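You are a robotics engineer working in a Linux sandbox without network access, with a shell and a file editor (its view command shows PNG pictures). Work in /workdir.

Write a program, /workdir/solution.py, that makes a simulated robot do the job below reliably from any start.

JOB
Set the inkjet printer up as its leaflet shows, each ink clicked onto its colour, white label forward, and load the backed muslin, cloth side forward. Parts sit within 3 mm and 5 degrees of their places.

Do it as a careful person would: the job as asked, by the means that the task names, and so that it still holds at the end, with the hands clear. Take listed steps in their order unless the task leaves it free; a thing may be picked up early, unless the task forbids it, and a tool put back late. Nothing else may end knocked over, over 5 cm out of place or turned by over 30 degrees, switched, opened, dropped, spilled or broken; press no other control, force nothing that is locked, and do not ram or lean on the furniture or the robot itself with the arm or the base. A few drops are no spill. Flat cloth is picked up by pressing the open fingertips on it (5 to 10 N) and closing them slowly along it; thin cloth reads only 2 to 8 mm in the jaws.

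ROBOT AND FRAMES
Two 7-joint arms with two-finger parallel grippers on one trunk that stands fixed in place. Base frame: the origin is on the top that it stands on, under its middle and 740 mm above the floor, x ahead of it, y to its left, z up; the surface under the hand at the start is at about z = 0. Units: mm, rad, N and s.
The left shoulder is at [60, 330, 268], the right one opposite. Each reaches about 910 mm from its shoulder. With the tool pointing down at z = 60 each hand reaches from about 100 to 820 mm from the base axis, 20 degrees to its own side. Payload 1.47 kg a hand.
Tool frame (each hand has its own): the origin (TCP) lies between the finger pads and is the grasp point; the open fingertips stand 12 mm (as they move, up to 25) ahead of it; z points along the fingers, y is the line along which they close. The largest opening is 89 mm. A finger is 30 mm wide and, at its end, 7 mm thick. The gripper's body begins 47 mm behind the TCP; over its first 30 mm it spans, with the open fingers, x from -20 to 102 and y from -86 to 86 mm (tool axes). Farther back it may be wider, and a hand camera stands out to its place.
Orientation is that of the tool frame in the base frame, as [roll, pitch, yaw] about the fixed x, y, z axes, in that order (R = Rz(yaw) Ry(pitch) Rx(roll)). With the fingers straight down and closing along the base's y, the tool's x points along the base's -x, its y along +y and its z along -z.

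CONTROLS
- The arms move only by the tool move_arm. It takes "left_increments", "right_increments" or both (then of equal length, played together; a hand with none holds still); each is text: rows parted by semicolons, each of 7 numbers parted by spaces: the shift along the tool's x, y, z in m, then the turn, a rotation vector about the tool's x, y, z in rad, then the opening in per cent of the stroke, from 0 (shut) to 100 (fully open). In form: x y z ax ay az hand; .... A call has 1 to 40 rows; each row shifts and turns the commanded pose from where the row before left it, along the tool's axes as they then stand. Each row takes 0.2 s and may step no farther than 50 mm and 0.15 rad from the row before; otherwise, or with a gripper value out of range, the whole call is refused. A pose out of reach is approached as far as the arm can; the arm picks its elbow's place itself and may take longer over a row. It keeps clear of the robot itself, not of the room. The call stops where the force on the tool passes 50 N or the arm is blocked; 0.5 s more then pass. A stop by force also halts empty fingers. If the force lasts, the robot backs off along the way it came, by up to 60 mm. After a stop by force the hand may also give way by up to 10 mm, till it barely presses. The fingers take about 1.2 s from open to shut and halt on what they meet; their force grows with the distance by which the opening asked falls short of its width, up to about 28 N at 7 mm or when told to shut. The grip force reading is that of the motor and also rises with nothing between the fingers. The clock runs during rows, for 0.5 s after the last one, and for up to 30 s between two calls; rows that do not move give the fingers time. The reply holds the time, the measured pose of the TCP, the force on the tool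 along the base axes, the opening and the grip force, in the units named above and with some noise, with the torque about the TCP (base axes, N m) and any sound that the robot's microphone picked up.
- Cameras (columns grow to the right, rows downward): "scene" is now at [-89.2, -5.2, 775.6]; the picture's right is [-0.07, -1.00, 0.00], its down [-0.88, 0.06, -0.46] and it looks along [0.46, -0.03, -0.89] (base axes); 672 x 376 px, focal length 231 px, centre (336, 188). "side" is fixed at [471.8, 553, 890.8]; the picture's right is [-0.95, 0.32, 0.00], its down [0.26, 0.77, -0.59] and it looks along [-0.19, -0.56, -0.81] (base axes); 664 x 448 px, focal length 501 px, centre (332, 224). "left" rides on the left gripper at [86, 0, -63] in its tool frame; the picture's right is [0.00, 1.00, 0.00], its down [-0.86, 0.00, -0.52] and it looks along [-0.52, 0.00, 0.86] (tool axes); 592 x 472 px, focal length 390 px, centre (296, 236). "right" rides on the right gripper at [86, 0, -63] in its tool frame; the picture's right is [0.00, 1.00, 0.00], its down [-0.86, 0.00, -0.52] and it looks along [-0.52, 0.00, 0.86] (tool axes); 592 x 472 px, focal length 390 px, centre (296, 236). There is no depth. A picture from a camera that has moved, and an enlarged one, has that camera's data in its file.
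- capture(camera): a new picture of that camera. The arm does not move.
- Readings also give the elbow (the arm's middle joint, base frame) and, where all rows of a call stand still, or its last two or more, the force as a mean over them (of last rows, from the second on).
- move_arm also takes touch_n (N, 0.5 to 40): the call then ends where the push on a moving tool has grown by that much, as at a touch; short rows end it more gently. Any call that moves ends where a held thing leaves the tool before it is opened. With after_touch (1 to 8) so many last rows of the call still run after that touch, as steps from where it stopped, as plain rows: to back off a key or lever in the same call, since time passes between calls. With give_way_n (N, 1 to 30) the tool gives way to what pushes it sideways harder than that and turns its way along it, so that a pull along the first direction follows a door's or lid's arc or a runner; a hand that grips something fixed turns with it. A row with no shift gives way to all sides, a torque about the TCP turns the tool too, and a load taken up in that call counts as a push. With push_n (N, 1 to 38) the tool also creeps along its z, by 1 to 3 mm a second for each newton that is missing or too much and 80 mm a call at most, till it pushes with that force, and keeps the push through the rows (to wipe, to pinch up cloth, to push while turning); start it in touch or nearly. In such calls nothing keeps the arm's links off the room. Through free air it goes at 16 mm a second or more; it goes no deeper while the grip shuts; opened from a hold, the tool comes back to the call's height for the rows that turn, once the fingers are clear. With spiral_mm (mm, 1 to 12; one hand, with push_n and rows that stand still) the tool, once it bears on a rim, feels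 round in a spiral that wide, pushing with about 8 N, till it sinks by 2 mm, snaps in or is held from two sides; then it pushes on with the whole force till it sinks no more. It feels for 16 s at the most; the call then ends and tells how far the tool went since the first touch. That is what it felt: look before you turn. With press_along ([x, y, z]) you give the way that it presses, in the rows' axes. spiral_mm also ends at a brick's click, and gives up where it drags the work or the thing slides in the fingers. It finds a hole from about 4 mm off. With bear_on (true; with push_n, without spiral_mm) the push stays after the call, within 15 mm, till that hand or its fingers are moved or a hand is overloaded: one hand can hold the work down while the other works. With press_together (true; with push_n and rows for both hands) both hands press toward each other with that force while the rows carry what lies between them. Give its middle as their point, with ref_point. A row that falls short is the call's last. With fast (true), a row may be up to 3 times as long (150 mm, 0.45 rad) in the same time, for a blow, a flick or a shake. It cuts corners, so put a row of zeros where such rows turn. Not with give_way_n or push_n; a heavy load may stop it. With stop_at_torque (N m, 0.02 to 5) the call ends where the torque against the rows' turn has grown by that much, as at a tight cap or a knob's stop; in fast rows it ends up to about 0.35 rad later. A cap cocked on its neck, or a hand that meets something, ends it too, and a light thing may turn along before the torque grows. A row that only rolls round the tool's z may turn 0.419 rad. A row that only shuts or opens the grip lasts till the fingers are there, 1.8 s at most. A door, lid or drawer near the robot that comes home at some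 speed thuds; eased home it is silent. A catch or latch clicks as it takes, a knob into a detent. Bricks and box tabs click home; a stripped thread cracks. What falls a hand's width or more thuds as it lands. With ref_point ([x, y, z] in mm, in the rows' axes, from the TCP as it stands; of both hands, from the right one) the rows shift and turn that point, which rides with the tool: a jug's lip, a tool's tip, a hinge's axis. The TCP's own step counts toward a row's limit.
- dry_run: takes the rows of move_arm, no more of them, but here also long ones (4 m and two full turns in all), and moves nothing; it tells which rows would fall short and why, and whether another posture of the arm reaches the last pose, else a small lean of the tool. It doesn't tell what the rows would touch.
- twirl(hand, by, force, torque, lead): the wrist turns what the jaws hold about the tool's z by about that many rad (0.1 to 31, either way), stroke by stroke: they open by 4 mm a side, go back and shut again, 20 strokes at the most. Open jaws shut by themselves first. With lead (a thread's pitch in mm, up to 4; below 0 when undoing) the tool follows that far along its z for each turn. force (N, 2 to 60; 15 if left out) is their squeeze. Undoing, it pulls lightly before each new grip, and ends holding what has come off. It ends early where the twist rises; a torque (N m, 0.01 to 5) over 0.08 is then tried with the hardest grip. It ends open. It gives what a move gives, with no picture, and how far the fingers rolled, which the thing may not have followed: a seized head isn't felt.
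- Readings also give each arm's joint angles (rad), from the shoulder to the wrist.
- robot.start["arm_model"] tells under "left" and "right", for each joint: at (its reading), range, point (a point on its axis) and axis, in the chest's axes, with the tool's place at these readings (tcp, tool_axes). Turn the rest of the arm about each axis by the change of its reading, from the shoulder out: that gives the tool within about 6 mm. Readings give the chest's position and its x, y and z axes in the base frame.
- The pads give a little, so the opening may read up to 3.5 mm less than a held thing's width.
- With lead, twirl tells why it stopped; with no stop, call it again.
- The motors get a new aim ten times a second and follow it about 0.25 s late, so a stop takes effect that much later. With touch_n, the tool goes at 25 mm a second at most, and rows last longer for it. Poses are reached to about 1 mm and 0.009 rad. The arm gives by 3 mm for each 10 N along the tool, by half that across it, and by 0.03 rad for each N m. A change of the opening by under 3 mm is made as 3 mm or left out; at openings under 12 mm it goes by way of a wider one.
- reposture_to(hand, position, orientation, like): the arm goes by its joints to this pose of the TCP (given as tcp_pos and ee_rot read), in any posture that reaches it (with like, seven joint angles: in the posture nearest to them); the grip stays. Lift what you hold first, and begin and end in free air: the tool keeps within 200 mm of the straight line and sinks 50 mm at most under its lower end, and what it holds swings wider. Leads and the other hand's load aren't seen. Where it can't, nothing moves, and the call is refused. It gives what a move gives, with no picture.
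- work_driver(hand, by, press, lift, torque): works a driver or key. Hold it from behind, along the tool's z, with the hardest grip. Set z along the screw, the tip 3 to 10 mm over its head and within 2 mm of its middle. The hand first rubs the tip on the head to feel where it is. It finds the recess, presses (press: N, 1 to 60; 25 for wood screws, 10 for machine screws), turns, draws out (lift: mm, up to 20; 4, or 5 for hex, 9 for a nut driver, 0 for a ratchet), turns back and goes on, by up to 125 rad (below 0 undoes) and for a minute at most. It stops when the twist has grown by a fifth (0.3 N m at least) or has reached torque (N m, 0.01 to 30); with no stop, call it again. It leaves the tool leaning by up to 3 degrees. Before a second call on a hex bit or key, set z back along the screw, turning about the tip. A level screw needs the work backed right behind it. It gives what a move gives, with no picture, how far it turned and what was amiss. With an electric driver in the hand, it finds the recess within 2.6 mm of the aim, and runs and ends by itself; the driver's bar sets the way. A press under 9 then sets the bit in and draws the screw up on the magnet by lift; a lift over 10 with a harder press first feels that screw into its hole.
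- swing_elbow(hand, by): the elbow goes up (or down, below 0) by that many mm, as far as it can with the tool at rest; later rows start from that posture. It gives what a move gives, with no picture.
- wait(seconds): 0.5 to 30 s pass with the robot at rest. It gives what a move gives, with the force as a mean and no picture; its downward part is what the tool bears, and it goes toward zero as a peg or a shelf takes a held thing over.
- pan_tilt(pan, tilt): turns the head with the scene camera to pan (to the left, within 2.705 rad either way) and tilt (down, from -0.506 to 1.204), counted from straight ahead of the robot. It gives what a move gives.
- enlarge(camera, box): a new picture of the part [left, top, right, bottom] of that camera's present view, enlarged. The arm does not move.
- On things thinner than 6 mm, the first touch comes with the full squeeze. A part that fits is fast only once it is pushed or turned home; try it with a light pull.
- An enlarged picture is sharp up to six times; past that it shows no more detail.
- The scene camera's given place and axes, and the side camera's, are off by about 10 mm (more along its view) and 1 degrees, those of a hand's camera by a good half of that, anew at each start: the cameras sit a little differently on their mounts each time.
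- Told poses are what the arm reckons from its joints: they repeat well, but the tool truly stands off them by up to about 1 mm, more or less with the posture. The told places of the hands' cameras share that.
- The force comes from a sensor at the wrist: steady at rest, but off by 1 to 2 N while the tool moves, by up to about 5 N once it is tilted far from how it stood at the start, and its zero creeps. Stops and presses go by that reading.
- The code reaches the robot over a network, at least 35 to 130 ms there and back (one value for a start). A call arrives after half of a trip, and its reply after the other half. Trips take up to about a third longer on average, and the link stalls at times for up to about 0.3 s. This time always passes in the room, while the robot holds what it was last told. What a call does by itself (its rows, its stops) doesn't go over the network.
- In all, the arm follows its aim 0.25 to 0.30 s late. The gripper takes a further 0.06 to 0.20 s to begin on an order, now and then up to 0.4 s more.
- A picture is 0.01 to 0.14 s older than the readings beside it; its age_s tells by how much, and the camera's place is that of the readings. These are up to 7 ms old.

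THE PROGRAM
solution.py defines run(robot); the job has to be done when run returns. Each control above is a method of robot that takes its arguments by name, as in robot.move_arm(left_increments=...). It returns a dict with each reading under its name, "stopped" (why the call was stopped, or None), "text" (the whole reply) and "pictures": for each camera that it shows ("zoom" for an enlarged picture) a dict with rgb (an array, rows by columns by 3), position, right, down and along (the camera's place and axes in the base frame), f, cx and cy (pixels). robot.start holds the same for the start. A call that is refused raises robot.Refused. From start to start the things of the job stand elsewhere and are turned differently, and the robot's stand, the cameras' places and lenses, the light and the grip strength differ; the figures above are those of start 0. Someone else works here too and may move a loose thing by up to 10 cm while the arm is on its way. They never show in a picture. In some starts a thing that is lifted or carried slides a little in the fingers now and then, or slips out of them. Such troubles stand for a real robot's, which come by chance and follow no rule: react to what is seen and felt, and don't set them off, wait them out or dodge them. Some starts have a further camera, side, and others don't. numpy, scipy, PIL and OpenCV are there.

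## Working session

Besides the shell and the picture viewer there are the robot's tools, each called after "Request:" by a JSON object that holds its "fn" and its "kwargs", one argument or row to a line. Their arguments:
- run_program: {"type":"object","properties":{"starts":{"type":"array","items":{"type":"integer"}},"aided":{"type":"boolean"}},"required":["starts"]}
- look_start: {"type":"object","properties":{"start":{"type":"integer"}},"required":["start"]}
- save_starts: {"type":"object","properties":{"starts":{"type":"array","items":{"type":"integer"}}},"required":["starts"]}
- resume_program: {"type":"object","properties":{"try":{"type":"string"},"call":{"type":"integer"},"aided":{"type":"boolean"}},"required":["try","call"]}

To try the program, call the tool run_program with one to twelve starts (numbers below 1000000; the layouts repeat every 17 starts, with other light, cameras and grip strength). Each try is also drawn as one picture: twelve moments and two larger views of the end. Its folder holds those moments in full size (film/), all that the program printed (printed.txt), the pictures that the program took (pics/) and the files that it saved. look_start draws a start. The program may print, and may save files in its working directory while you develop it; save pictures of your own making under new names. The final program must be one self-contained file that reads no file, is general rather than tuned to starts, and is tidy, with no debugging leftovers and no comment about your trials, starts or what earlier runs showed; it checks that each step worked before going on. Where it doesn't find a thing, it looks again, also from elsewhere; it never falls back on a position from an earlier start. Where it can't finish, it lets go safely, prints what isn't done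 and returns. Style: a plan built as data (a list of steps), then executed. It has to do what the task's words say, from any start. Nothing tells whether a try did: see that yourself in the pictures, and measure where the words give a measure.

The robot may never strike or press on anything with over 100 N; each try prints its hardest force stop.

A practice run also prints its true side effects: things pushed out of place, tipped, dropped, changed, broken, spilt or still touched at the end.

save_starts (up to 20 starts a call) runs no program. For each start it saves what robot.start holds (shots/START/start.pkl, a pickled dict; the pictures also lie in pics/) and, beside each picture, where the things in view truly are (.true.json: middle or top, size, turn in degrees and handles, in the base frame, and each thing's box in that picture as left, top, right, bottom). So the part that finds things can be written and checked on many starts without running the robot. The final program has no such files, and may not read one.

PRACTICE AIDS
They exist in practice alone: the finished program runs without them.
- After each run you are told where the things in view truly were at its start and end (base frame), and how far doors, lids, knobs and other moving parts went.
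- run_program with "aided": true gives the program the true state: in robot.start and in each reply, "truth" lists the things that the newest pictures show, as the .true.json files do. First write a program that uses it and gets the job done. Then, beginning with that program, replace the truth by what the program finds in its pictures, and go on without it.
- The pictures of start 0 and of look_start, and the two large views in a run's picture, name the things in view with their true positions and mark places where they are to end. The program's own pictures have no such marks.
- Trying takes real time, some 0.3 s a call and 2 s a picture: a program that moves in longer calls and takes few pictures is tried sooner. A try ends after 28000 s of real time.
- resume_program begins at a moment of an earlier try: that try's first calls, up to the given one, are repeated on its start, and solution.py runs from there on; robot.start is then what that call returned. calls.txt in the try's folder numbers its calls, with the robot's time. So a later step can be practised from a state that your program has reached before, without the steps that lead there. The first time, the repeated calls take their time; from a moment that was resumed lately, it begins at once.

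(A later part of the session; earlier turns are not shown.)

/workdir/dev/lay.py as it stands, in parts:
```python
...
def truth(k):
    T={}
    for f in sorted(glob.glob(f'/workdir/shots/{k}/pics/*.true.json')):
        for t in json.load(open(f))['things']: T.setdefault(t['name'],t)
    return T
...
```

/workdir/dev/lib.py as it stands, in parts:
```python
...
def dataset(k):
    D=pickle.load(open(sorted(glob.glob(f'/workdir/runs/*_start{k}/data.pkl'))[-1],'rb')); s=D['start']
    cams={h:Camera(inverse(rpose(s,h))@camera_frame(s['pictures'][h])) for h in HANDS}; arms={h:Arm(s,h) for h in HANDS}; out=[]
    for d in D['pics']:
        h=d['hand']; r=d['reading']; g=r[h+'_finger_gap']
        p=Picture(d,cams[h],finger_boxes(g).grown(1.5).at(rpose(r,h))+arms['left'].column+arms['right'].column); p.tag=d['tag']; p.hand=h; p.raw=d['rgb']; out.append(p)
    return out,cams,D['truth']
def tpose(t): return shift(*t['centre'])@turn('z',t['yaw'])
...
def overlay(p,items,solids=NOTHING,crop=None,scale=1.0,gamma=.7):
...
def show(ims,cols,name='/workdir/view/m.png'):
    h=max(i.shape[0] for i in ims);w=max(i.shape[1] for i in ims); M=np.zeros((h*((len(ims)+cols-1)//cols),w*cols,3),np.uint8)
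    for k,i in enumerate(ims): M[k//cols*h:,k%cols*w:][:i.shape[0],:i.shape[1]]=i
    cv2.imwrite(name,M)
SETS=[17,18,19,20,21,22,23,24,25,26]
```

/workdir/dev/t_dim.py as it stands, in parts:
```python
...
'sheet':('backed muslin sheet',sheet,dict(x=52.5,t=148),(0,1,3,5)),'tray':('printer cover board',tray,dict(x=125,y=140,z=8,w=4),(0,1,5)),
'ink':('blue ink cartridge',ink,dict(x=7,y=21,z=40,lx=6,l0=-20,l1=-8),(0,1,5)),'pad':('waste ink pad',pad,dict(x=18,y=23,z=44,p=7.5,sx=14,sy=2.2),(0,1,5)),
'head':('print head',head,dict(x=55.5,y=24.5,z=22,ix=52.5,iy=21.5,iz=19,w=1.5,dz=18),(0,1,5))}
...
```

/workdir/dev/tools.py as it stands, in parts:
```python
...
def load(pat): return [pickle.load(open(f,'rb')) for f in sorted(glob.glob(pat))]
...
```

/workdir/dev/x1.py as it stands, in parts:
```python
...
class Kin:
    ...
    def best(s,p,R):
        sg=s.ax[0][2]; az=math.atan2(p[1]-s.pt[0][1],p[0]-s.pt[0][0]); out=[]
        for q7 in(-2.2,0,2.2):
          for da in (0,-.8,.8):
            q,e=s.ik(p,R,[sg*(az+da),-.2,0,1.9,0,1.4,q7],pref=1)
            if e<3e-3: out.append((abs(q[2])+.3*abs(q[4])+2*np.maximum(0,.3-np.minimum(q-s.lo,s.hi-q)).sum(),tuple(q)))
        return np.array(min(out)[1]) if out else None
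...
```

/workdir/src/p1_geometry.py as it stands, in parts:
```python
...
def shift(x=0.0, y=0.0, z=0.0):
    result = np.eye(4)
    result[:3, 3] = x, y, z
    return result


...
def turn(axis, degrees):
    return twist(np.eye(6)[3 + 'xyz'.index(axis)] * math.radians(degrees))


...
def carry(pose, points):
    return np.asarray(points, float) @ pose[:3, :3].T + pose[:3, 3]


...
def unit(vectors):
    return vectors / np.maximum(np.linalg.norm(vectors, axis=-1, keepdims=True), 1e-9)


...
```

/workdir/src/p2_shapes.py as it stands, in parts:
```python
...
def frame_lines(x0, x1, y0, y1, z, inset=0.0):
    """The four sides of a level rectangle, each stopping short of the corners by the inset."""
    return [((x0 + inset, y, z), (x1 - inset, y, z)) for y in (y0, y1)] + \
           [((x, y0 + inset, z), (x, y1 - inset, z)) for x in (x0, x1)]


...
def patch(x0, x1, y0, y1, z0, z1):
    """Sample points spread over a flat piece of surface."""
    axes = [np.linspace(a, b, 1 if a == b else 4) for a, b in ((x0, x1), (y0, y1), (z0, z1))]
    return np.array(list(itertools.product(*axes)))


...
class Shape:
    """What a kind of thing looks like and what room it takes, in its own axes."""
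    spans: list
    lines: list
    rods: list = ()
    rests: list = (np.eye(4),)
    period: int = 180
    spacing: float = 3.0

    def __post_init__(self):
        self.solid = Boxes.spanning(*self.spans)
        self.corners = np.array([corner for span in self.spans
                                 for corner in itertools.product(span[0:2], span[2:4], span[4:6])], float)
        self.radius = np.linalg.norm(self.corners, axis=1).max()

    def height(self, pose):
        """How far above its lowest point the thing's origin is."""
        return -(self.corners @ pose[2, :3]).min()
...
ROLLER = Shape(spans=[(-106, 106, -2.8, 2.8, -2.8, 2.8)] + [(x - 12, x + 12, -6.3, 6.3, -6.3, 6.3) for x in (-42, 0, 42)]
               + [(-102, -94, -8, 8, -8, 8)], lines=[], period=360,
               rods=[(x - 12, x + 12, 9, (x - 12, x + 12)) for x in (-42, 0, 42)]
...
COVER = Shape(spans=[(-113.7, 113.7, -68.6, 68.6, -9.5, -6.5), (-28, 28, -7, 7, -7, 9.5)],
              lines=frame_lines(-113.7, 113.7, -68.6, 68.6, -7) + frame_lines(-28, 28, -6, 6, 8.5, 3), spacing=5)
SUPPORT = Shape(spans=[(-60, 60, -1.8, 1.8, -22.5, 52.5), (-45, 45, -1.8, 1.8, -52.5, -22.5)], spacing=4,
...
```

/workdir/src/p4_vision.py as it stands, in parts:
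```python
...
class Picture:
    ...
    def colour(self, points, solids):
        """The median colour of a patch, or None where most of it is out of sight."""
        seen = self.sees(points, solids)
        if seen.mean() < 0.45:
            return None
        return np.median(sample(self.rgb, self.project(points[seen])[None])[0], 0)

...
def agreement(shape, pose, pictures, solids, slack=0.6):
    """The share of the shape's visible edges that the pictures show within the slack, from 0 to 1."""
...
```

```bash
cd /workdir && cat src/p4_vision.py dev/lib.py dev/t_det.py dev/collect.py
```

```text
# ---------------------------------------------------------------- pictures

ON_FLOOR = (8, 8, 0.4, 0.003, 0.003, 0.15)


def camera_frame(data):
    result = shift(*data['position'])
    result[:3, :3] = Rotation.from_matrix(np.array([data['right'], data['down'], data['along']]).T).as_matrix()
    return result


def sample(image, where):
    where = np.asarray(where, np.float32)
    return cv2.remap(image, where[..., 0], where[..., 1], cv2.INTER_LINEAR, borderMode=cv2.BORDER_REPLICATE)


@dataclass
class Camera:
    """Where a camera is said to sit on its tool, and how far it truly sits from there."""
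    seat: np.ndarray
    offset: np.ndarray = field(default_factory=lambda: np.eye(4))


class Picture:
    def __init__(self, data, camera, screens):
        self.camera, self.screens, self.told = camera, screens, camera_frame(data)
        self.focal, self.middle = data['f'], np.array([data['cx'], data['cy']]) - 0.5
        self.rgb = cv2.GaussianBlur(np.asarray(data['rgb'], np.float32), (0, 0), 0.7)
        self.size = np.array(self.rgb.shape[1::-1])

    @property
    def frame(self):
        return self.told @ self.camera.offset

    @property
    def eye(self):
        return self.frame[:3, 3]

    def project(self, points):
        local = carry(inverse(self.frame), points)
        return self.focal * local[..., :2] / np.maximum(local[..., 2:], 1) + self.middle

    def sees(self, points, solids=NOTHING):
        pixels = self.project(points)
        seen = ((pixels > 4) & (pixels < self.size - 5)).all(1)
        seen[seen] = ~(solids + self.screens).hide(points[seen], self.eye)
        return seen

    def colour(self, points, solids):
        """The median colour of a patch, or None where most of it is out of sight."""
        seen = self.sees(points, solids)
        if seen.mean() < 0.45:
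            return None
        return np.median(sample(self.rgb, self.project(points[seen])[None])[0], 0)

    def plan_view(self, grid, height, solids=NOTHING):
        """The picture as a map of a level plane, and where that map is valid."""
        points = np.dstack([grid, np.full(grid.shape[:2], height)])
        coarse = points[::6, ::6]
        valid = self.sees(coarse.reshape(-1, 3), solids).reshape(coarse.shape[:2]).astype(np.uint8)
        valid = cv2.erode(valid.repeat(6, 0).repeat(6, 1), np.ones((5, 5), np.uint8))
        return sample(self.rgb, self.project(points)), valid[:len(grid), :grid.shape[1]].astype(np.float32)

    def find_edges(self, points, directions, reach):
        """Search across model edges for picture edges: where they are, their normals and their contrast."""
        pixels = self.project(points)
        along = unit(self.project(points + directions) - pixels)
        normals = along[:, ::-1] * [1, -1]
        steps = np.arange(-reach - 1.5, reach + 1.51, 0.5)
        lines = pixels[:, None] + normals[:, None] * steps[:, None]
        profile = sum(sample(self.rgb, lines + k * along[:, None]) for k in (-2, -1, 0, 1, 2)) / 5
        slope = np.linalg.norm(profile[:, 2:] - profile[:, :-2], axis=2)
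        before, here, after = slope[:, :-2], slope[:, 1:-1], slope[:, 2:]
        contrast = here / (1.5 + 0.02 * profile[:, 2:-2].mean(2))
        merit = np.where((here > before) & (here >= after), np.sqrt(np.minimum(contrast, 9)), 0)
        merit *= np.exp(-(steps[2:-2] / (0.9 * reach)) ** 2)
        best = np.arange(len(points)), merit.argmax(1)
        before, here, after = before[best], here[best], after[best]
        offset = steps[2:-2][best[1]] + np.clip((before - after) / np.minimum(before - 2 * here + after, -1e-6), -1, 1) / 4
        return pixels + normals * offset[:, None], normals, contrast[best] * (merit[best] > 0)


def visible_edges(shape, pose, picture, solids):
    points, directions, owner = shape.edges(carry(inverse(pose), picture.eye))
    seen = picture.sees(carry(pose, points), solids + shape.solid.at(pose))
    seen &= np.abs(dot(unit(carry(inverse(pose), picture.eye) - points), directions)) < 0.95
    return points[seen], directions[seen], owner[seen]


def match_edges(shape, pose, picture, solids, reach):
    points, directions, owner = visible_edges(shape, pose, picture, solids)
    if len(points) < 6:
        return None
    scale = picture.focal / np.linalg.norm(picture.eye - pose[:3, 3])
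    return (points, owner, *picture.find_edges(carry(pose, points), directions @ pose[:3, :3].T, max(reach * scale, 1.5)))


def fit(shape, pose, pictures, solids, spread=ON_FLOOR, axes=None, reaches=(5, 3, 1.5, 1), camera=None, glimpses=None):
    """Move a shape, by about the spread along and about the axes, until its edges lie on the pictures' edges.

    With a camera given, the way that it sits on its tool is found along with the pose. The edges are
    then matched where each picture by itself showed the thing: at its glimpse, a pose in camera axes.
    """
    pivot = shift(*pose[:3, 3])
    if axes is not None:
        pivot[:3, :3] = axes[:3, :3]
    local = inverse(pivot) @ pose
    spreads = np.r_[spread, (15, 15, 15, 0.02, 0.02, 0.02) if camera else np.full(6, 1e-9)]
    state = np.r_[np.zeros(6), untwist(camera.offset) if camera else np.zeros(6)]
    for reach in reaches:
        matches = [match_edges(shape, picture.frame @ glimpses[k], picture, solids, 1) if glimpses else
                   match_edges(shape, pose, picture, solids, reach) for k, picture in enumerate(pictures)]
        matches = [(picture, *match) for picture, match in zip(pictures, matches) if match]
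        for _ in range(3 if matches else 0):
            normal, pull = np.diag(spreads ** -2.0), state * spreads ** -2.0
            for picture, points, _, found, normals, contrast in matches:
                world, frame = carry(pose, points), picture.frame
                ahead = carry(inverse(frame), world)
                miss = dot(picture.project(world) - found, normals)
                slope = np.c_[normals, -dot(normals, ahead[:, :2]) / ahead[:, 2]] * picture.focal / ahead[:, 2:]
                push = slope @ frame[:3, :3].T
                rows = np.c_[push @ pivot[:3, :3], np.cross(world - pose[:3, 3], push) @ pivot[:3, :3],
                             -slope, -np.cross(ahead, slope)]
                tolerance = np.maximum(0.25 * reach * picture.focal / ahead[:, 2], 0.5)
                weight = 0.5 * (contrast > 0.8) * np.minimum(contrast / 3, 1) / (1 + (miss / tolerance) ** 2)
                normal += rows.T @ (rows * weight[:, None])
                pull += rows.T @ (miss * weight)
            state -= np.linalg.solve(normal * np.outer(spreads, spreads), pull * spreads) * spreads
            pose = pivot @ twist(state[:6]) @ local
            if camera:
                camera.offset = twist(state[6:])
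    return pose


def agreement(shape, pose, pictures, solids, slack=0.6):
    """The share of the shape's visible edges that the pictures show within the slack, from 0 to 1."""
    votes = [np.zeros(12)]
    for picture in pictures:
        match = match_edges(shape, pose, picture, solids, 2 * slack)
        if match:
            points, _, found, normals, contrast = match
            allowed = max(slack * picture.focal / np.linalg.norm(picture.eye - pose[:3, 3]), 0.9)
            miss = dot(picture.project(carry(pose, points)) - found, normals)
            votes.append(np.clip(contrast - 0.6, 0, 1) / (1 + (miss / allowed) ** 4))
    return np.concatenate(votes).mean()


class EdgeMap:
    """The edges that the pictures agree on at each height over an area, for finding outlines in it."""
    BINS = 12

    def __init__(self, pictures, area, cell, solids=NOTHING):
        self.pictures, self.cell, self.solids, self.layers = pictures, cell, solids, {}
        self.grid = np.dstack(np.meshgrid(np.arange(*area[:2], cell), np.arange(*area[2:], cell)))

    def layer(self, height):
        if height not in self.layers:
            total, views = np.zeros((self.BINS,) + self.grid.shape[:2], np.float32), 0.15
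            for picture in self.pictures:
                image, valid = picture.plan_view(self.grid, height, self.solids)
                if valid.any():
                    image = cv2.GaussianBlur(np.log(image + 30), (0, 0), 0.7)
                    gx, gy = cv2.Sobel(image, -1, 1, 0, scale=1 / 8), cv2.Sobel(image, -1, 0, 1, scale=1 / 8)
                    xx, yy, xy = (cv2.GaussianBlur(dot(a, b), (0, 0), 0.8) for a, b in ((gx, gx), (gy, gy), (gx, gy)))
                    power = xx + yy + np.float32(0.035 ** 2)
                    for k in range(self.BINS):
                        angle = 2 * math.pi * k / self.BINS
                        total[k] += valid * np.maximum(((yy - xx) * math.cos(angle) - 2 * xy * math.sin(angle)) / power, 0) ** 2
                    views = views + valid
            self.layers[height] = total / views
        return self.layers[height]

    def search(self, shape, rest, height, count):
        """The poses at which the shape's outline from above, with its origin at that height, matches best."""
        above = carry(inverse(rest), [0, 0, 1e5])
        points, directions, owner = shape.edges(above)
        shown = ~shape.solid.hide(points, above)
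        points, directions = carry(rest, points), carry(rest, directions)
        shown &= (np.abs(directions[:, 2]) < 0.5) & (points[:, 2] > max(points[:, 2].max() - 16, points[:, 2].min() + 3))
        shown &= np.arange(len(points)) % max(1, shown.sum() // 45) == 0
        points, directions, owner = points[shown], directions[shown], owner[shown]
        reach = np.linalg.norm(points[:, :2], axis=1).max()
        pad, (rows, columns) = int(reach / self.cell) + 2, self.grid.shape[:2]
        levels = [int(6 * round((height + z) / 6)) for z in points[:, 2]]
        maps = {z: np.pad(self.layer(z), ((0, 0), (pad, pad), (pad, pad))) for z in set(levels)}
        best, best_yaw = np.zeros((2, rows, columns), np.float32)
        for yaw in np.arange(0, shape.period, math.degrees(2 * self.cell / reach)):
            cells = np.round(carry(turn('z', yaw), points)[:, :2] / self.cell).astype(int) + pad
            bins = np.round((np.degrees(np.arctan2(directions[:, 1], directions[:, 0])) + yaw) * self.BINS / 180)
            score = np.zeros_like(best)
            for line in np.unique(owner):
                members = np.flatnonzero(owner == line)
                score += np.sqrt(len(members) * sum(
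                    maps[levels[k]][int(bins[k]) % self.BINS, cells[k, 1]:, cells[k, 0]:][:rows, :columns] for k in members))
            best_yaw[score > best] = yaw
            best = np.maximum(best, score)
        peaks = np.argwhere((best == cv2.dilate(best, np.ones((7, 7), np.uint8))) & (best > 0.3 * len(points)))
        peaks = peaks[np.argsort(-best[tuple(peaks.T)])[:count]]
        return [shift(*self.grid[r, c], height) @ turn('z', best_yaw[r, c]) @ rest for r, c in peaks]


def glimpse_printer(picture, area):
    """Where one picture shows the printer, without trusting the camera's place: how well, and the pose."""
    edges, found = EdgeMap([picture], area, 4.0), [(0.0, None)]
    for height, flip in itertools.product((-12, 0, 12), (0, 180)):
        for guess in edges.search(PRINTER, np.eye(4), height, 1):
            pose = fit(PRINTER, guess @ turn('z', flip), [picture], NOTHING, (15, 15, 15, 0.03, 0.03, 0.1),
                       reaches=(7, 4, 2.5, 1.5, 1))
            shown = len(visible_edges(PRINTER, pose, picture, NOTHING)[0])
            found.append((agreement(PRINTER, pose, [picture], NOTHING) * min(1, shown / 330), pose))
    return max(found, key=lambda pair: pair[0])


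def upright(pose, height):
    return shift(*pose[:2, 3], height) @ turn('z', math.degrees(math.atan2(pose[1, 0], pose[0, 0])))


def calibrate(pictures, area):
    """Find how a camera sits on its tool from its pictures of the printer; give the printer's pose."""
    sightings = [(picture, *glimpse_printer(picture, area)) for picture in pictures]
    sightings = sorted((s for s in sightings if s[1] > 0.6), key=lambda s: -s[1])
    sightings = [s for s in sightings if apart(s[2], sightings[0][2])[1] < 10]
    if len(sightings) < 3:
        return None
    return fit(PRINTER, upright(sightings[0][2], 0), [s[0] for s in sightings], NOTHING, (30, 30, 1e-3, 1e-4, 1e-4, 0.1),
               reaches=(100, 20, 8, 4), camera=pictures[0].camera, glimpses=[inverse(s[0].frame) @ s[2] for s in sightings])
import pickle,glob,time,sys,os
for f in sorted(glob.glob('/workdir/src/p*.py')): exec(compile(open(f).read(),f,'exec'))
np.set_printoptions(suppress=True,precision=2,linewidth=200)
def rpose(r,h):
    P=shift(*r[h+'_tcp_pos']); P[:3,:3]=Rotation.from_euler('xyz',r[h+'_ee_rot']).as_matrix(); return P
def dataset(k):
    D=pickle.load(open(sorted(glob.glob(f'/workdir/runs/*_start{k}/data.pkl'))[-1],'rb')); s=D['start']
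    cams={h:Camera(inverse(rpose(s,h))@camera_frame(s['pictures'][h])) for h in HANDS}; arms={h:Arm(s,h) for h in HANDS}; out=[]
    for d in D['pics']:
        h=d['hand']; r=d['reading']; g=r[h+'_finger_gap']
        p=Picture(d,cams[h],finger_boxes(g).grown(1.5).at(rpose(r,h))+arms['left'].column+arms['right'].column); p.tag=d['tag']; p.hand=h; p.raw=d['rgb']; out.append(p)
    return out,cams,D['truth']
def tpose(t): return shift(*t['centre'])@turn('z',t['yaw'])
def yaw(P): return math.degrees(math.atan2(P[1,0],P[0,0]))
def overlay(p,items,solids=NOTHING,crop=None,scale=1.0,gamma=.7):
    im=(255*(np.asarray(p.raw if hasattr(p,'raw') else p.rgb)[...,::-1]/255.)**gamma).astype(np.uint8); o=np.zeros(2)
    if crop is not None:
        c,w=crop; c=p.project(np.array([c],float))[0]; w=w*p.focal/np.linalg.norm(p.eye-crop[0]); scale=scale/(2*w); o=c-w
        im=cv2.warpAffine(im,np.array([[scale,0,-o[0]*scale],[0,scale,-o[1]*scale]]),(int(round(2*w*scale)),)*2,flags=cv2.INTER_CUBIC)
    else: im=cv2.warpAffine(im,np.array([[scale,0,0],[0,scale,0.]]),tuple((p.size*scale).astype(int)),flags=cv2.INTER_CUBIC)
    for sh,P in items:
        pts=visible_edges(sh,P,p,solids)[0]
        for u in (p.project(carry(P,pts))-o)*scale: cv2.circle(im,tuple(int(round(v*16)) for v in u),14,(0,255,0),-1,cv2.LINE_AA,4)
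    return im
def show(ims,cols,name='/workdir/view/m.png'):
    h=max(i.shape[0] for i in ims);w=max(i.shape[1] for i in ims); M=np.zeros((h*((len(ims)+cols-1)//cols),w*cols,3),np.uint8)
    for k,i in enumerate(ims): M[k//cols*h:,k%cols*w:][:i.shape[0],:i.shape[1]]=i
    cv2.imwrite(name,M)
SETS=[17,18,19,20,21,22,23,24,25,26]
exec(open('/workdir/dev/lib.py').read())
res=pickle.load(open('/workdir/dev/cal.pkl','rb'))
s=pickle.load(open('/workdir/shots/0/start.pkl','rb'))['pictures']['side']; p=Picture(s,Camera(np.eye(4)),NOTHING)
def ray(u,v): return p.frame[:3,:3]@np.r_[(np.array([u,v])-p.middle)/p.focal,1]
for u,v,z in((99,22,265),(221,218,0),(138,241,0),(104,165,265)): d=ray(u,v); print(p.eye+d*(z-p.eye[2])/d[2])
for k in SETS:
    P,cams,T=dataset(k); t0=time.time()
    for h in HANDS: cams[h].offset=res[k,h][1]
    V=[p for p in P if p.tag=='survey']; S=PRINTER.solid.at(res[k,'right'][0])
    E=EdgeMap(V,(0,560,-720,680),3.0,S); out=f'{k} '
    def rep(sh,E,rest,z,n,names):
        global out
        for c in E.search(sh,rest,z,n):
            c=fit(sh,c,V,S,(5,5,3,.003,.003,.1),reaches=(4,2.5,1.5,1)); a=agreement(sh,c,V,S,1.0)
            m=[(np.linalg.norm(c[:2,3]-T[nm]['centre'][:2]),nm) for nm in T if any(w in nm for w in names)]
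            d,nm=min(m) if m else (99,'?'); out+=f"{a:.2f}{'*' if d<4 else '(%d)'%d} "
        out+='| '
    rep(TRAY,E,np.eye(4),0,3,['board']); rep(COVER,E,np.eye(4),15.5,2,['printer cover']); t1=time.time()
    E=EdgeMap(V,(0,520,-720,100),1.5,S)
    rep(ROLLER,E,np.eye(4),22,2,['roller']); rep(HEAD,E,np.eye(4),14,2,['head']); rep(PAD,E,np.eye(4),25,2,['pad']); out+='\n     '
    rep(CARTRIDGE,E,np.eye(4),23,6,['cartridge']); rep(CARTRIDGE,E,turn('y',90),10,9,['cartridge'])
    print(out,'lying',sum(t['tilt']>45 for n,t in T.items() if 'cartr' in n),round(t1-t0,1),round(time.time()-t1,1))
import pickle,json,time
for f in('p1_geometry','p3_arm','p5_hand'): exec(open(f'/workdir/src/{f}.py').read())
np.set_printoptions(suppress=True,precision=2,linewidth=200)
def camera_frame(d):
    r=shift(*d['position']); r[:3,:3]=Rotation.from_matrix(np.array([d['right'],d['down'],d['along']]).T).as_matrix(); return r
class Camera:
    def __init__(s,seat): s.seat=seat
class Picture:
    def __init__(s,data,cam,screens): s.data=data; s.screens=screens
class Scene:
    def __init__(s):
        s.b=Boxes.spanning((-500,900,-1200,1200,-50,0),(-48,48,-48,48,0,75),(-150,35,-35,35,0,145),(-160,-50,-45,45,0,900),(700,800,-1200,1200,0,900))+Boxes.spanning((140,700,-900,900,0,160),(520,700,-900,900,0,270))
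    def solids(s,without): return s.b
def run(robot):
    import sys; sys.path.insert(0,'/workdir/dev'); import lay,os
    K=int(os.getcwd().split('start')[-1]); T=lay.truth(K%17)
    sc=Scene(); H={n:Hand(robot,n,sc) for n in HANDS}; H['left'].other=H['right']; H['right'].other=H['left']
    log=[]; truth={}
    def shot(h,tag,zoom=1):
        if zoom>1: size=np.array([592,472]); box=np.r_[size*(1-1/zoom),size*(1+1/zoom)]/2; o=robot.enlarge(camera=h.name,box=[int(v) for v in box])
        else: o=robot.capture(camera=h.name)
        for t in o.get('truth') or []: truth[t['name']]=t
        d=dict(list(o['pictures'].values())[0]); d.update(tag=tag,hand=h.name,reading={k:v for k,v in h.reading.items() if k not in('pictures','text','truth')}); log.append(d)
    def view(h,tag,target,dist,tilts,yaw,zoom=1):
        P,Q,E=h.viewpoints(target,dist,tilts)
        if not len(P): print('none',tag); return
        x=P[:,:3,0]; d=np.abs((np.degrees(np.arctan2(x[:,1],x[:,0]))-yaw+180)%360-180)
        k=np.argmin(E+d/45)
        try: h.travel(P[k],Q[k])
        except Trouble as e: print(tag,e); return
        shot(h,tag,zoom)
    for n in('left','right'):
        try: H[n].park((30,) if n=='left' else (0,))
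        except Trouble as e: print(e)
    b0=sc.b; sc.b=b0+Boxes.spanning((-500,900,-480,-1300,0,900))
    h=H['left']
    for x,y,yaw in [(330,480,20),(330,260,-10),(300,30,-45)]: view(h,'survey',(x,y,0),480,(10,20),yaw)
    h.park(); h=H['right']
    for x,y,yaw in [(330,-350,0),(330,-170,30),(330,30,50),(170,-130,60)]: view(h,'survey',(x,y,0),480,(10,20),yaw)
    tx,ty=T['feed roller']['centre'][:2]; tx-=105; sc.b=b0+Boxes.spanning((-500,900,ty-395,-1300,0,900))
    for x,y,yaw in [(tx-60,ty-130,0),(tx-170,ty-170,-45)]: view(h,'survey',(x,y,0),450,(10,20),yaw)
    h.park()
    T.update(truth); pr=T['inkjet printer']
    sc.b=Boxes.spanning((-500,900,-1200,1200,-50,0),(-48,48,-48,48,0,75),(-150,35,-35,35,0,145),(-160,-50,-45,45,0,900),(700,800,-1200,1200,0,900),(0,900,T['feed roller']['centre'][1]-395,-1300,0,900))
    for t in T.values():
        if 'size' in t and 'leaflet' not in t['name']:
            a,b,_=np.array(t['size'])/2; z=t['foot_top_z']
            if t['tilt']>45: a=b=29
            sc.b=sc.b+Boxes.spanning((-a,a,-b,b,*z)).at(shift(*t['centre'][:2])@turn('z',t['yaw']))
    ro=T['feed roller']['centre']; sc.b=sc.b+Boxes.spanning((ro[0]-230,ro[0],ro[1]-380,ro[1]-190,0,90))
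    if 'printer leaflet' in T:
        t=T['printer leaflet']; sc.b=sc.b+Boxes.spanning((-210,210,-165,165,-100,3)).at(shift(*t['centre'])@turn('z',t['yaw'])@turn('x',54))
    for n,s in(('left',1),('right',-1)):
        h=H[n]; az=math.degrees(math.atan2(pr['centre'][1]-s*330,pr['centre'][0]-60))
        for dy,tilt in((-85,20),(0,10),(85,20),(130,35)): view(h,'printer',(*pr['centre'][:2],80),330,(tilt,),az+dy)
        for name,t in T.items():
            left=any(w in name for w in('cover','support','sheet'))
            if any(w in name for w in('board','shirt','leaflet','inkjet')) or left!=(s>0): continue
            az=math.degrees(math.atan2(t['centre'][1]-s*330,t['centre'][0]-60)); big=left or 'roller' in name
            for dy in((-70,70) if not left else (-60,60,150)): view(h,name,t['centre'],310 if big else 240,(30,40),az+dy,1.2 if big else 1.6)
        h.park()
    T.update(truth)
    pickle.dump(dict(pics=log,truth=T,start={k:v for k,v in robot.start.items()}),open('data.pkl','wb'))
```

```bash
cd /workdir && python3 - <<'E'
import re
s=open('src/p4_vision.py').read()
old="""        shown &= (np.abs(directions[:, 2]) < 0.5) & (points[:, 2] > max(points[:, 2].max() - 16, points[:, 2].min() + 3))
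"""
new="""        shown &= (np.abs(directions[:, 2]) < 0.5) & (points[:, 2] > points[:, 2].max() - shape.depth)
"""
s=s.replace(old,new); open('src/p4_vision.py','w').write(s)
s=open('src/p2_shapes.py').read()
s=s.replace("    spacing: float = 3.0\n","    spacing: float = 3.0\n    depth: float = 13.0\n")
s=s.replace("frame_lines(-28, 28, -6, 6, 8.5, 3), spacing=5)","frame_lines(-28, 28, -6, 6, 8.5, 3), spacing=5, depth=20)")
s=s.replace("lines=[], period=360,","lines=[], period=360, depth=16,")
open('src/p2_shapes.py','w').write(s)
E
time python3 dev/t_det.py; cat dev/lay.py
```

```text
[ 636.36 -547.6   265.  ]
[ 494.8  -149.12    0.  ]
[ 675.03 -144.81    0.  ]
[ 653.08 -112.26  265.  ]
17 0.65(4) 0.50* 0.53(27) | 0.47(78) 0.46(79) | 0.71* 0.41(18) | 0.71* 0.54(18) | 0.89* 0.38(274) | 
     0.84* 0.34(230) 0.48(69) 0.73* 0.63* 0.47(69) | 0.68* 0.78* 0.84* 0.50(67) 0.55(83) 0.56(66) 0.55(72) 0.51(84) 0.34(97) |  lying 3 0.6 3.1
18 0.58(4) 0.51(9) 0.69(22) | 0.80* 0.51(76) | 0.41(454) 0.41(454) | 0.75* 0.62(19) | 0.93* 0.50(139) | 
     0.84* 0.82* 0.51(69) 0.57(76) 0.60(70) 0.60(67) | 0.87* 0.81* 0.56(66) 0.47(65) 0.63(66) 0.58(71) 0.56(69) 0.93* 0.83* |  lying 4 0.5 3.4
19 0.49* 0.57(5) 0.59(20) | 0.69* 0.56(78) | 0.72* 0.36(119) | 0.69* 0.59(16) | 0.74* 0.48(131) | 
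     0.48(71) 0.79* 0.79* 0.72* 0.40(73) 0.54(334) | 0.81* 0.82* 0.52(67) 0.55(68) 0.60(77) 0.62(73) 0.38(94) 0.86* 0.48(71) |  lying 3 0.6 3.1
20 0.61* 0.68* 0.47(28) | 0.55(76) 0.59(595) | 0.68* 0.36(452) | 0.63* 0.54(19) | 0.83* 0.44(148) | 
     0.45(69) 0.51(80) 0.42(70) 0.51(81) 0.44(85) 0.46(76) | 0.69* 0.69* 0.74* 0.76* 0.54(66) 0.48(66) 0.46(72) 0.51(82) 0.52(80) |  lying 5 0.6 3.2
21 0.71(5) 0.64(4) 0.46(26) | 0.62(6) 0.50(80) | 0.74* 0.47(46) | 0.78* 0.62(17) | 0.92* 0.42(161) | 
     0.78* 0.53(60) 0.45(82) 0.56(100) 0.52(15) 0.21(144) | 0.87* 0.83* 0.90* 0.89* 0.84* 0.57(57) 0.54(61) 0.58(74) 0.50(71) |  lying 5 0.6 3.0
22 0.62(4) 0.78* 0.45(35) | 0.73* 0.52(81) | 0.35(549) 0.70* | 0.63* 0.51(19) | 0.78* 0.46(176) | 
     0.59* 0.50(105) 0.55(106) 0.44(86) 0.58(105) 0.47(96) | 0.52* 0.66* 0.55* 0.76* 0.72* 0.52(85) 0.60(101) 0.48(101) 0.55(95) |  lying 5 0.6 3.5
23 0.70* 0.55(5) 0.49(24) | 0.50(8) 0.49(77) | 0.67* 0.30(60) | 0.75* 0.62(17) | 0.93* 0.33(92) | 
     0.80* 0.81* 0.46(99) 0.44(69) 0.36(85) 0.36(78) | 0.84* 0.85* 0.82* 0.82* 0.39(51) 0.58(94) 0.48(80) 0.52(54) 0.57(66) |  lying 4 0.6 3.1
24 0.55(4) 0.72* 0.49(37) | 0.77* 0.50(80) | 0.69* 0.26(447) | 0.76* 0.58(17) | 0.94* 0.47(272) | 
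     0.81* 0.52(68) 0.50(70) 0.47(53) 0.49(60) 0.44(53) | 0.80* 0.82* 0.86* 0.59(51) 0.64(55) 0.78* 0.53(65) 0.47(66) 0.56(53) |  lying 5 0.6 3.1
25 0.74* 0.63* 0.46(23) | 0.55(77) 0.44(592) | 0.43(437) 0.60* | 0.71* 0.61(20) | 0.69* 0.48(155) | 
     0.59* 0.30(154) 0.55(73) 0.52(75) 0.50(71) 0.48(72) | 0.45* 0.53* 0.50(4) 0.53(70) 0.48(66) 0.55(71) 0.57(64) 0.55* 0.59(65) |  lying 4 0.6 3.1
26 0.62* 0.72* 0.47(26) | 0.57(79) 0.54(517) | 0.69* 0.26(454) | 0.61* 0.51(19) | 0.86* 0.45(141) | 
     0.73* 0.47(125) 0.55(88) 0.52(83) 0.47(108) 0.49(83) | 0.62* 0.79* 0.79* 0.87* 0.57(85) 0.85* 0.60(82) 0.63(83) 0.59(78) |  lying 5 0.6 3.0
import json,glob,sys
def truth(k):
    T={}
    for f in sorted(glob.glob(f'/workdir/shots/{k}/pics/*.true.json')):
        for t in json.load(open(f))['things']: T.setdefault(t['name'],t)
    return T
if __name__=='__main__':
  for k in range(17):
    T=truth(k); s=f'{k:2d} '
    for n,t in T.items():
        nm=n.replace(' ink cartridge','').replace('inkjet ','').replace('printer cover','cover').replace('backed muslin ','').replace('sheet support','supp').replace('waste ink ','').replace('print head','head').replace('feed ','').replace('green t-','')
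        c=t['centre']; s+=f"{nm}({c[0]:.0f},{c[1]:.0f},{c[2]:.0f}"+(f"|{t['yaw']:.0f}"+(f"/{t['tilt']}" if t['tilt']>3 else '') if 'yaw' in t else '')+') '
    print(s)
real	0m38.968s
user	0m38.619s
sys	0m0.745s
```

View /workdir/start0/pics/000_side.png

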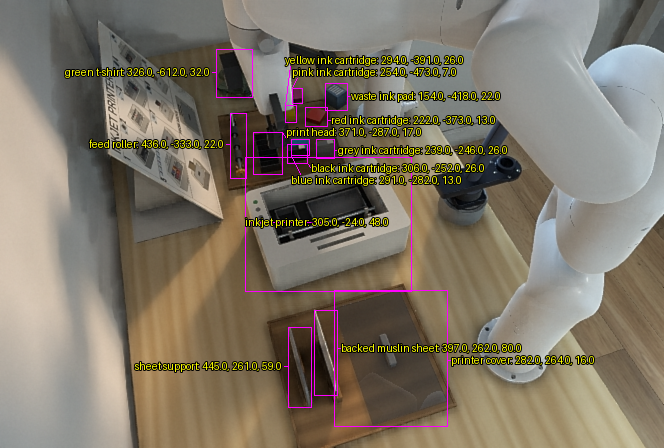

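```bash
cd /workdir && cat > dev/t1.py <<'E'
exec(open('/workdir/dev/lib.py').read())
res=pickle.load(open('/workdir/dev/cal.pkl','rb')); ims=[]
for k in (17,20,25,26):
    P,cams,T=dataset(k)
    for h in HANDS: cams[h].offset=res[k,h][1]
    V=[p for p in P if p.tag=='survey' and p.hand=='left']
    c=T['printer cover']
    for p in V[:3]: ims.append(overlay(p,[],crop=(c['centre'],190),scale=330))
show(ims,3)
E
python3 dev/t1.py
```

```text
(no output)
```

View /workdir/view/m.png

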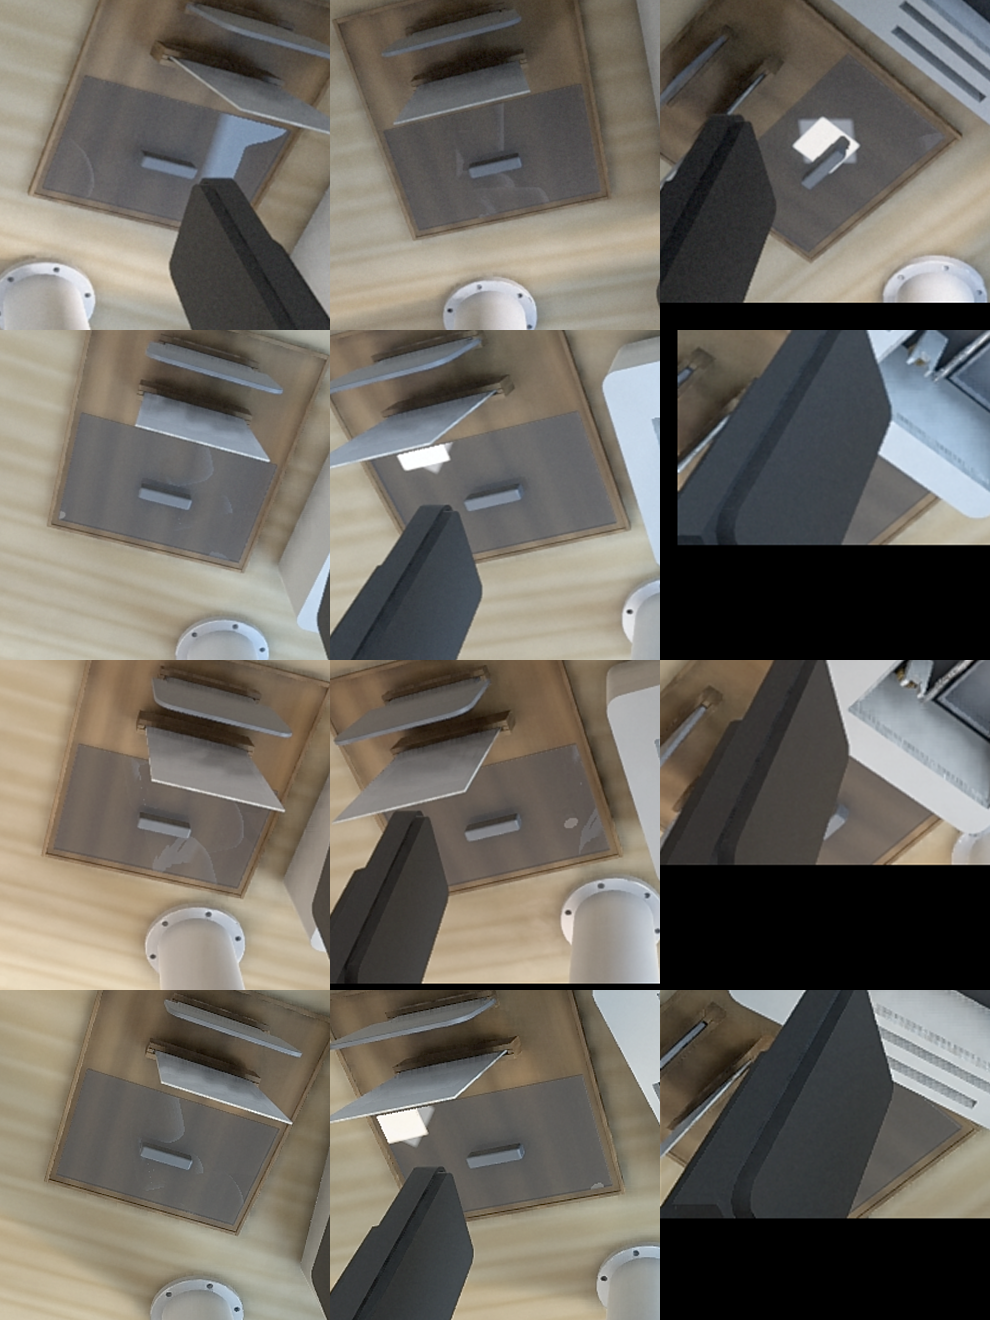

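```bash
cd /workdir && cat > dev/t2.py <<'E'
exec(open('/workdir/dev/lib.py').read())
res=pickle.load(open('/workdir/dev/cal.pkl','rb')); ims=[]
LABEL, BESIDE = patch(-4, 4, -18, -8, 20.3, 20.3), patch(-4, 4, 6, 18, 20.3, 20.3)
FACES=[patch(s*7.3,s*7.3,-15,15,-12,15) for s in(-1,1)]+[patch(-4,4,s*21.3,s*21.3,-12,15) for s in(-1,1)]+[patch(-4,4,-15,15,-20.3,-20.3),BESIDE]
WAYS=[turn('x',a)@turn('z',b) for a in(0,90,180,270) for b in(0,180)]
out=[]
for k in SETS:
    P,cams,T=dataset(k)
    for h in HANDS: cams[h].offset=res[k,h][1]
    S=PRINTER.solid.at(res[k,'right'][0]); V=[p for p in P if p.tag=='survey']; poses={}
    for n,t in T.items():
        if 'cartr' not in n: continue
        C=[p for p in P if p.tag==n]; U=C or V; best=(-1,None)
        for yw in range(0,180,15):
            g=shift(*t['centre'])@turn('z',yw)@(turn('y',90) if t['tilt']>45 else np.eye(4))
            g=fit(CARTRIDGE,g,U,S,(3,3,.4,.003,.003,.2),reaches=(4,2.5,1.5,1)); a=agreement(CARTRIDGE,g,U,S)
            if a>best[0]: best=(a,g)
        poses[n]=best
    for n,(a,g) in poses.items():
        C=[p for p in P if p.tag==n]
        if not C: continue
        O=S+CARTRIDGE.solid.at(g)
        for m,(_,q) in poses.items():
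            if m!=n: O=O+CARTRIDGE.solid.at(q)
        for m,sh in(('print head',HEAD),('waste ink pad',PAD)): O=O+sh.solid.at(tpose(T[m]))
        sc=[]
        for w in WAYS:
            v=[]
            for p in C:
                l,b=p.colour(carry(g@w,LABEL),O),p.colour(carry(g@w,BESIDE),O)
                if l is not None and b is not None and unit(p.eye-g[:3,3])@(g@w)[:3,2]>.2: v.append((np.log((l.min()+5)/(b.min()+5)),l,b))
            sc.append(max(v,key=lambda x:x[0]) if v else (np.nan,None,None))
        s=np.array([x[0] for x in sc]); i=np.nanargmax(s)
        cols=[c for p in C for f in FACES for c in [p.colour(carry(g@WAYS[i],f),O)] if c is not None]
        out.append((n.split()[0],k,T[n]['tilt'],a,np.sort(s[~np.isnan(s)])[::-1][:2],sc[i][1],sc[i][2],np.array(cols),np.linalg.norm(g[:3,3]-T[n]['centre'])))
pickle.dump(out,open('/workdir/dev/col.pkl','wb'))
for o in sorted(out,key=lambda o:o[0]):
    c=o[7]; sat=1-c.min(1)/c.max(1)
    print(o[0][:4],o[1],'L' if o[2]>45 else 'S',f'{o[3]:.2f} e{o[8]:.1f}',o[4],o[5].astype(int),o[6].astype(int),'sat',c[sat.argmax()].astype(int),'med',np.median(c,0).astype(int))
E
python3 dev/t2.py | sed 's/  */ /g'
```

```text
Traceback (most recent call last):
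  File "/workdir/dev/t2.py", line 33, in <module>
    s=np.array([x[0] for x in sc]); i=np.nanargmax(s)
                                      ~~~~~~~~~~~~^^^
ValueError: All-NaN slice encountered
```

```bash
cd /workdir && sed -i 's/        s=np.array(\[x\[0\] for x in sc\]); i=np.nanargmax(s)/        s=np.array([x[0] for x in sc])\n        if np.isnan(s).all(): continue\n        i=np.nanargmax(s)/' dev/t2.py && python3 dev/t2.py | sed 's/  */ /g'
```

```text
blac 17 S 0.76 e1.5 [ 1.23 -1.22] [125 138 157] [33 35 41] sat [ 6 16 27] med [19 21 29]
blac 18 S 0.91 e1.2 [ 1.65 -1.6 ] [180 205 212] [30 36 38] sat [14 12 8] med [29 32 29]
blac 19 S 0.76 e1.7 [ 1.21 -0.97] [161 183 210] [44 55 70] sat [44 55 70] med [34 38 43]
blac 20 S 0.80 e0.8 [ 1.49 -1.28] [194 220 242] [39 45 53] sat [52 45 37] med [43 45 39]
blac 21 L 0.86 e1.0 [ 1.07 -1.06] [19 23 26] [10 6 3] sat [10 6 3] med [13 12 10]
blac 22 L 0.87 e1.3 [1.51 0.1 ] [64 62 56] [15 13 8] sat [15 13 8] med [23 24 21]
blac 23 S 0.76 e1.0 [ 1.33 -0.47] [213 242 254] [52 55 59] sat [114 146 179] med [24 24 28]
blac 25 S 0.89 e1.3 [ 1.5 -1.18] [197 200 204] [40 40 42] sat [50 38 26] med [45 39 33]
blac 26 S 0.90 e1.0 [ 1.73 -1.65] [210 232 245] [33 39 44] sat [52 45 34] med [33 38 38]
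blue 17 L 0.77 e0.8 [ 1.36 -1.36] [ 95 107 126] [ 20 72 124] sat [ 20 72 124] med [ 35 81 124]
blue 18 S 0.92 e1.5 [ 1.73 -1.72] [196 212 211] [ 30 138 194] sat [ 6 43 57] med [ 30 102 129]
blue 19 S 0.84 e1.7 [ 0.84 -0.58] [169 191 219] [ 70 146 216] sat [ 9 85 151] med [ 43 76 123]
blue 21 S 0.87 e0.9 [ 1.06 -0.43] [138 151 165] [ 44 110 164] sat [ 9 60 103] med [44 59 93]
blue 22 L 0.90 e1.2 [1.76 0.11] [120 142 157] [ 16 75 120] sat [ 16 123 195] med [ 16 68 107]
blue 23 L 0.93 e0.8 [ 0.24 -0.2 ] [30 53 66] [22 44 58] sat [ 18 87 148] med [ 26 98 146]
blue 24 S 0.90 e0.3 [ 1.69 -0.98] [174 177 188] [ 28 109 162] sat [ 10 77 109] med [ 25 77 109]
blue 25 S 0.91 e1.4 [ 1.38 -0.91] [211 218 227] [ 49 147 210] sat [17 68 96] med [ 49 110 146]
grey 17 S 0.84 e1.2 [ 0.5 -0.5] [139 154 178] [ 82 97 122] sat [ 82 97 122] med [66 69 79]
grey 18 L 0.87 e1.4 [0.37 0.06] [80 83 72] [51 54 48] sat [ 91 108 120] med [65 69 63]
grey 19 L 0.90 e2.1 [0.11 0.01] [36 37 35] [33 33 31] sat [ 88 110 140] med [61 70 80]
grey 20 L 0.83 e0.9 [ 0.03 -0.02] [61 64 60] [58 60 58] sat [146 180 214] med [67 71 68]
grey 21 L 0.91 e0.6 [0.59 0.07] [69 70 71] [36 37 39] sat [ 87 108 133] med [50 54 60]
grey 22 S 0.85 e1.2 [ 0.54 -0.25] [191 226 247] [110 135 158] sat [110 135 158] med [102 116 124]
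grey 23 S 0.90 e1.2 [ 0.49 -0.46] [195 217 222] [117 145 175] sat [117 145 175] med [107 121 129]
grey 25 L 0.87 e1.8 [0.37 0.02] [ 93 99 103] [62 66 70] sat [49 41 37] med [67 67 68]
grey 26 L 0.63 e0.7 [0.57 0.06] [80 84 78] [41 44 42] sat [117 151 180] med [66 90 89]
pink 17 L 0.84 e1.2 [1.12 0.08] [80 85 95] [76 22 60] sat [76 22 60] med [82 31 68]
pink 18 L 0.92 e1.7 [ 0.93 -0.63] [90 97 93] [74 32 48] sat [62 21 36] med [81 36 53]
pink 19 S 0.89 e1.7 [ 0.93 -0.79] [162 175 195] [153 61 131] sat [90 30 79] med [114 52 89]
pink 20 L 0.78 e0.3 [ 1.09 -0.77] [83 85 90] [71 24 48] sat [89 26 51] med [88 32 63]
pink 21 L 0.90 e1.4 [ 0.04 -0.02] [48 16 33] [47 15 32] sat [62 20 48] med [70 34 50]
pink 23 L 0.87 e0.5 [1.12 0.02] [136 150 164] [120 41 94] sat [52 18 41] med [113 46 93]
pink 24 L 0.91 e0.5 [ 0.21 -0.23] [48 29 28] [46 21 32] sat [53 12 35] med [77 34 53]
pink 25 L 0.85 e1.5 [ 0.69 -0.69] [72 64 60] [58 27 33] sat [120 29 66] med [114 41 72]
pink 26 L 0.93 e0.9 [ 0.13 -0.1 ] [78 28 56] [75 24 54] sat [75 24 54] med [75 38 54]
red 17 L 0.88 e1.5 [ 1.54 -1.52] [59 64 70] [49 13 8] sat [46 8 4] med [66 26 20]
red 18 L 0.91 e1.0 [1.59 0.18] [121 128 126] [100 31 20] sat [43 12 6] med [78 33 23]
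red 19 L 0.86 e1.4 [1.22 0.28] [ 81 94 111] [73 25 20] sat [82 27 17] med [109 48 44]
red 20 L 0.77 e0.3 [1.41 0.13] [65 69 72] [51 18 12] sat [93 27 19] med [110 59 49]
red 21 L 0.89 e1.1 [1.23 0.08] [62 75 89] [56 18 14] sat [55 13 6] med [61 32 29]
red 22 L 0.86 e1.2 [ 1.38 -1.34] [71 72 65] [53 19 12] sat [44 14 7] med [53 19 12]
red 23 L 0.88 e1.3 [ 0.08 -0.1 ] [124 62 54] [130 58 49] sat [169 61 54] med [148 60 52]
red 24 L 0.90 e1.6 [ 0.53 -0.49] [61 49 44] [53 32 23] sat [65 18 11] med [65 32 25]
red 25 L 0.91 e1.5 [1.55 0.05] [84 82 81] [70 22 13] sat [90 26 14] med [90 44 31]
red 26 L 0.88 e1.4 [1.42 0.02] [ 97 106 113] [86 28 19] sat [79 24 15] med [83 36 28]
yell 17 S 0.83 e1.0 [1.01 0.07] [140 150 168] [137 128 47] sat [96 83 3] med [96 87 25]
yell 18 L 0.90 e1.5 [ 0.16 -0.13] [62 53 16] [66 53 13] sat [56 46 1] med [100 86 15]
yell 19 L 0.84 e1.8 [2.48 0.07] [90 89 91] [77 67 2] sat [77 67 2] med [91 87 20]
yell 20 L 0.81 e0.2 [1.23 0.06] [131 134 128] [128 110 34] sat [61 54 15] med [124 114 35]
yell 21 L 0.88 e0.8 [ 1.44 -1.4 ] [40 39 37] [48 39 5] sat [75 62 3] med [75 67 6]
yell 22 L 0.90 e1.2 [1.98 0.38] [107 126 140] [112 112 10] sat [56 49 2] med [90 87 14]
yell 23 L 0.82 e0.5 [1.66 0.4 ] [120 146 170] [134 138 18] sat [134 138 18] med [145 142 26]
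yell 24 L 0.90 e0.7 [1.08 0.04] [93 88 86] [95 76 25] sat [66 52 2] med [95 76 24]
yell 26 L 0.89 e1.0 [ 0.22 -0.27] [81 73 3] [81 69 2] sat [81 69 2] med [129 118 24]
```

```bash
cd /workdir && cat > dev/t1.py <<'E'
exec(open('/workdir/dev/lib.py').read())
res=pickle.load(open('/workdir/dev/cal.pkl','rb')); ims=[]
for k in SETS:
    P,cams,T=dataset(k)
    for h in HANDS: cams[h].offset=res[k,h][1]
    c=T['print head']
    for p in [p for p in P if p.tag=='print head']: ims.append(overlay(p,[],crop=(c['centre'],66),scale=250))
show(ims,5)
E
python3 dev/t1.py; python3 - <<'E'
import sys; sys.path.insert(0,'/workdir/dev'); import lay
for k in range(17):
    T=lay.truth(k); print(k,[(n.split()[-1][:5],round(t['yaw'])) for n,t in T.items() if any(w in n for w in('board','sheet','cover','head','roller'))])
E
```

```text
0 [('rolle', -95), ('head', -95), ('cover', -91), ('suppo', -91), ('sheet', -91)]
1 [('rolle', -89), ('head', -89), ('cover', -90), ('suppo', -90), ('sheet', -90), ('board', -89)]
2 [('rolle', -90), ('head', -90), ('cover', -91), ('suppo', -91), ('sheet', -91), ('board', -90)]
3 [('rolle', -90), ('head', -90), ('cover', -90), ('suppo', -90), ('sheet', -90), ('board', -90), ('board', -90)]
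4 [('rolle', -90), ('head', -90), ('cover', -89), ('suppo', -89), ('sheet', -89), ('board', -90), ('board', -89)]
5 [('rolle', -90), ('head', -90), ('cover', -96), ('suppo', -96), ('sheet', -96), ('board', -90)]
6 [('rolle', -90), ('head', -180), ('cover', -90), ('suppo', -90), ('sheet', -90), ('board', -90)]
7 [('rolle', -90), ('head', -90), ('cover', -82), ('suppo', -82), ('sheet', -82), ('board', -82), ('board', -90)]
8 [('rolle', -90), ('head', -90), ('cover', -90), ('suppo', -90), ('sheet', -90), ('board', -90), ('board', -90)]
9 [('rolle', -90), ('head', 88), ('cover', -93), ('suppo', -93), ('sheet', -93), ('board', -90), ('board', -93)]
10 [('rolle', -89), ('head', -88), ('cover', -90), ('suppo', -90), ('sheet', -90), ('board', -88), ('board', -90)]
11 [('rolle', -90), ('head', -90), ('cover', -90), ('suppo', -90), ('sheet', -90), ('board', -90)]
12 [('rolle', -90), ('head', -90), ('cover', -90), ('suppo', -90), ('sheet', -90), ('board', -90)]
13 [('rolle', -90), ('head', -90), ('cover', -90), ('suppo', -90), ('sheet', -90), ('board', -90)]
14 [('rolle', -91), ('head', -91), ('cover', -90), ('suppo', -90), ('sheet', -90), ('board', -91)]
15 [('rolle', -90), ('head', -90), ('cover', -90), ('suppo', -90), ('sheet', -90)]
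16 [('rolle', -90), ('head', -90), ('cover', -90), ('suppo', -90), ('sheet', -90), ('board', -90)]
```

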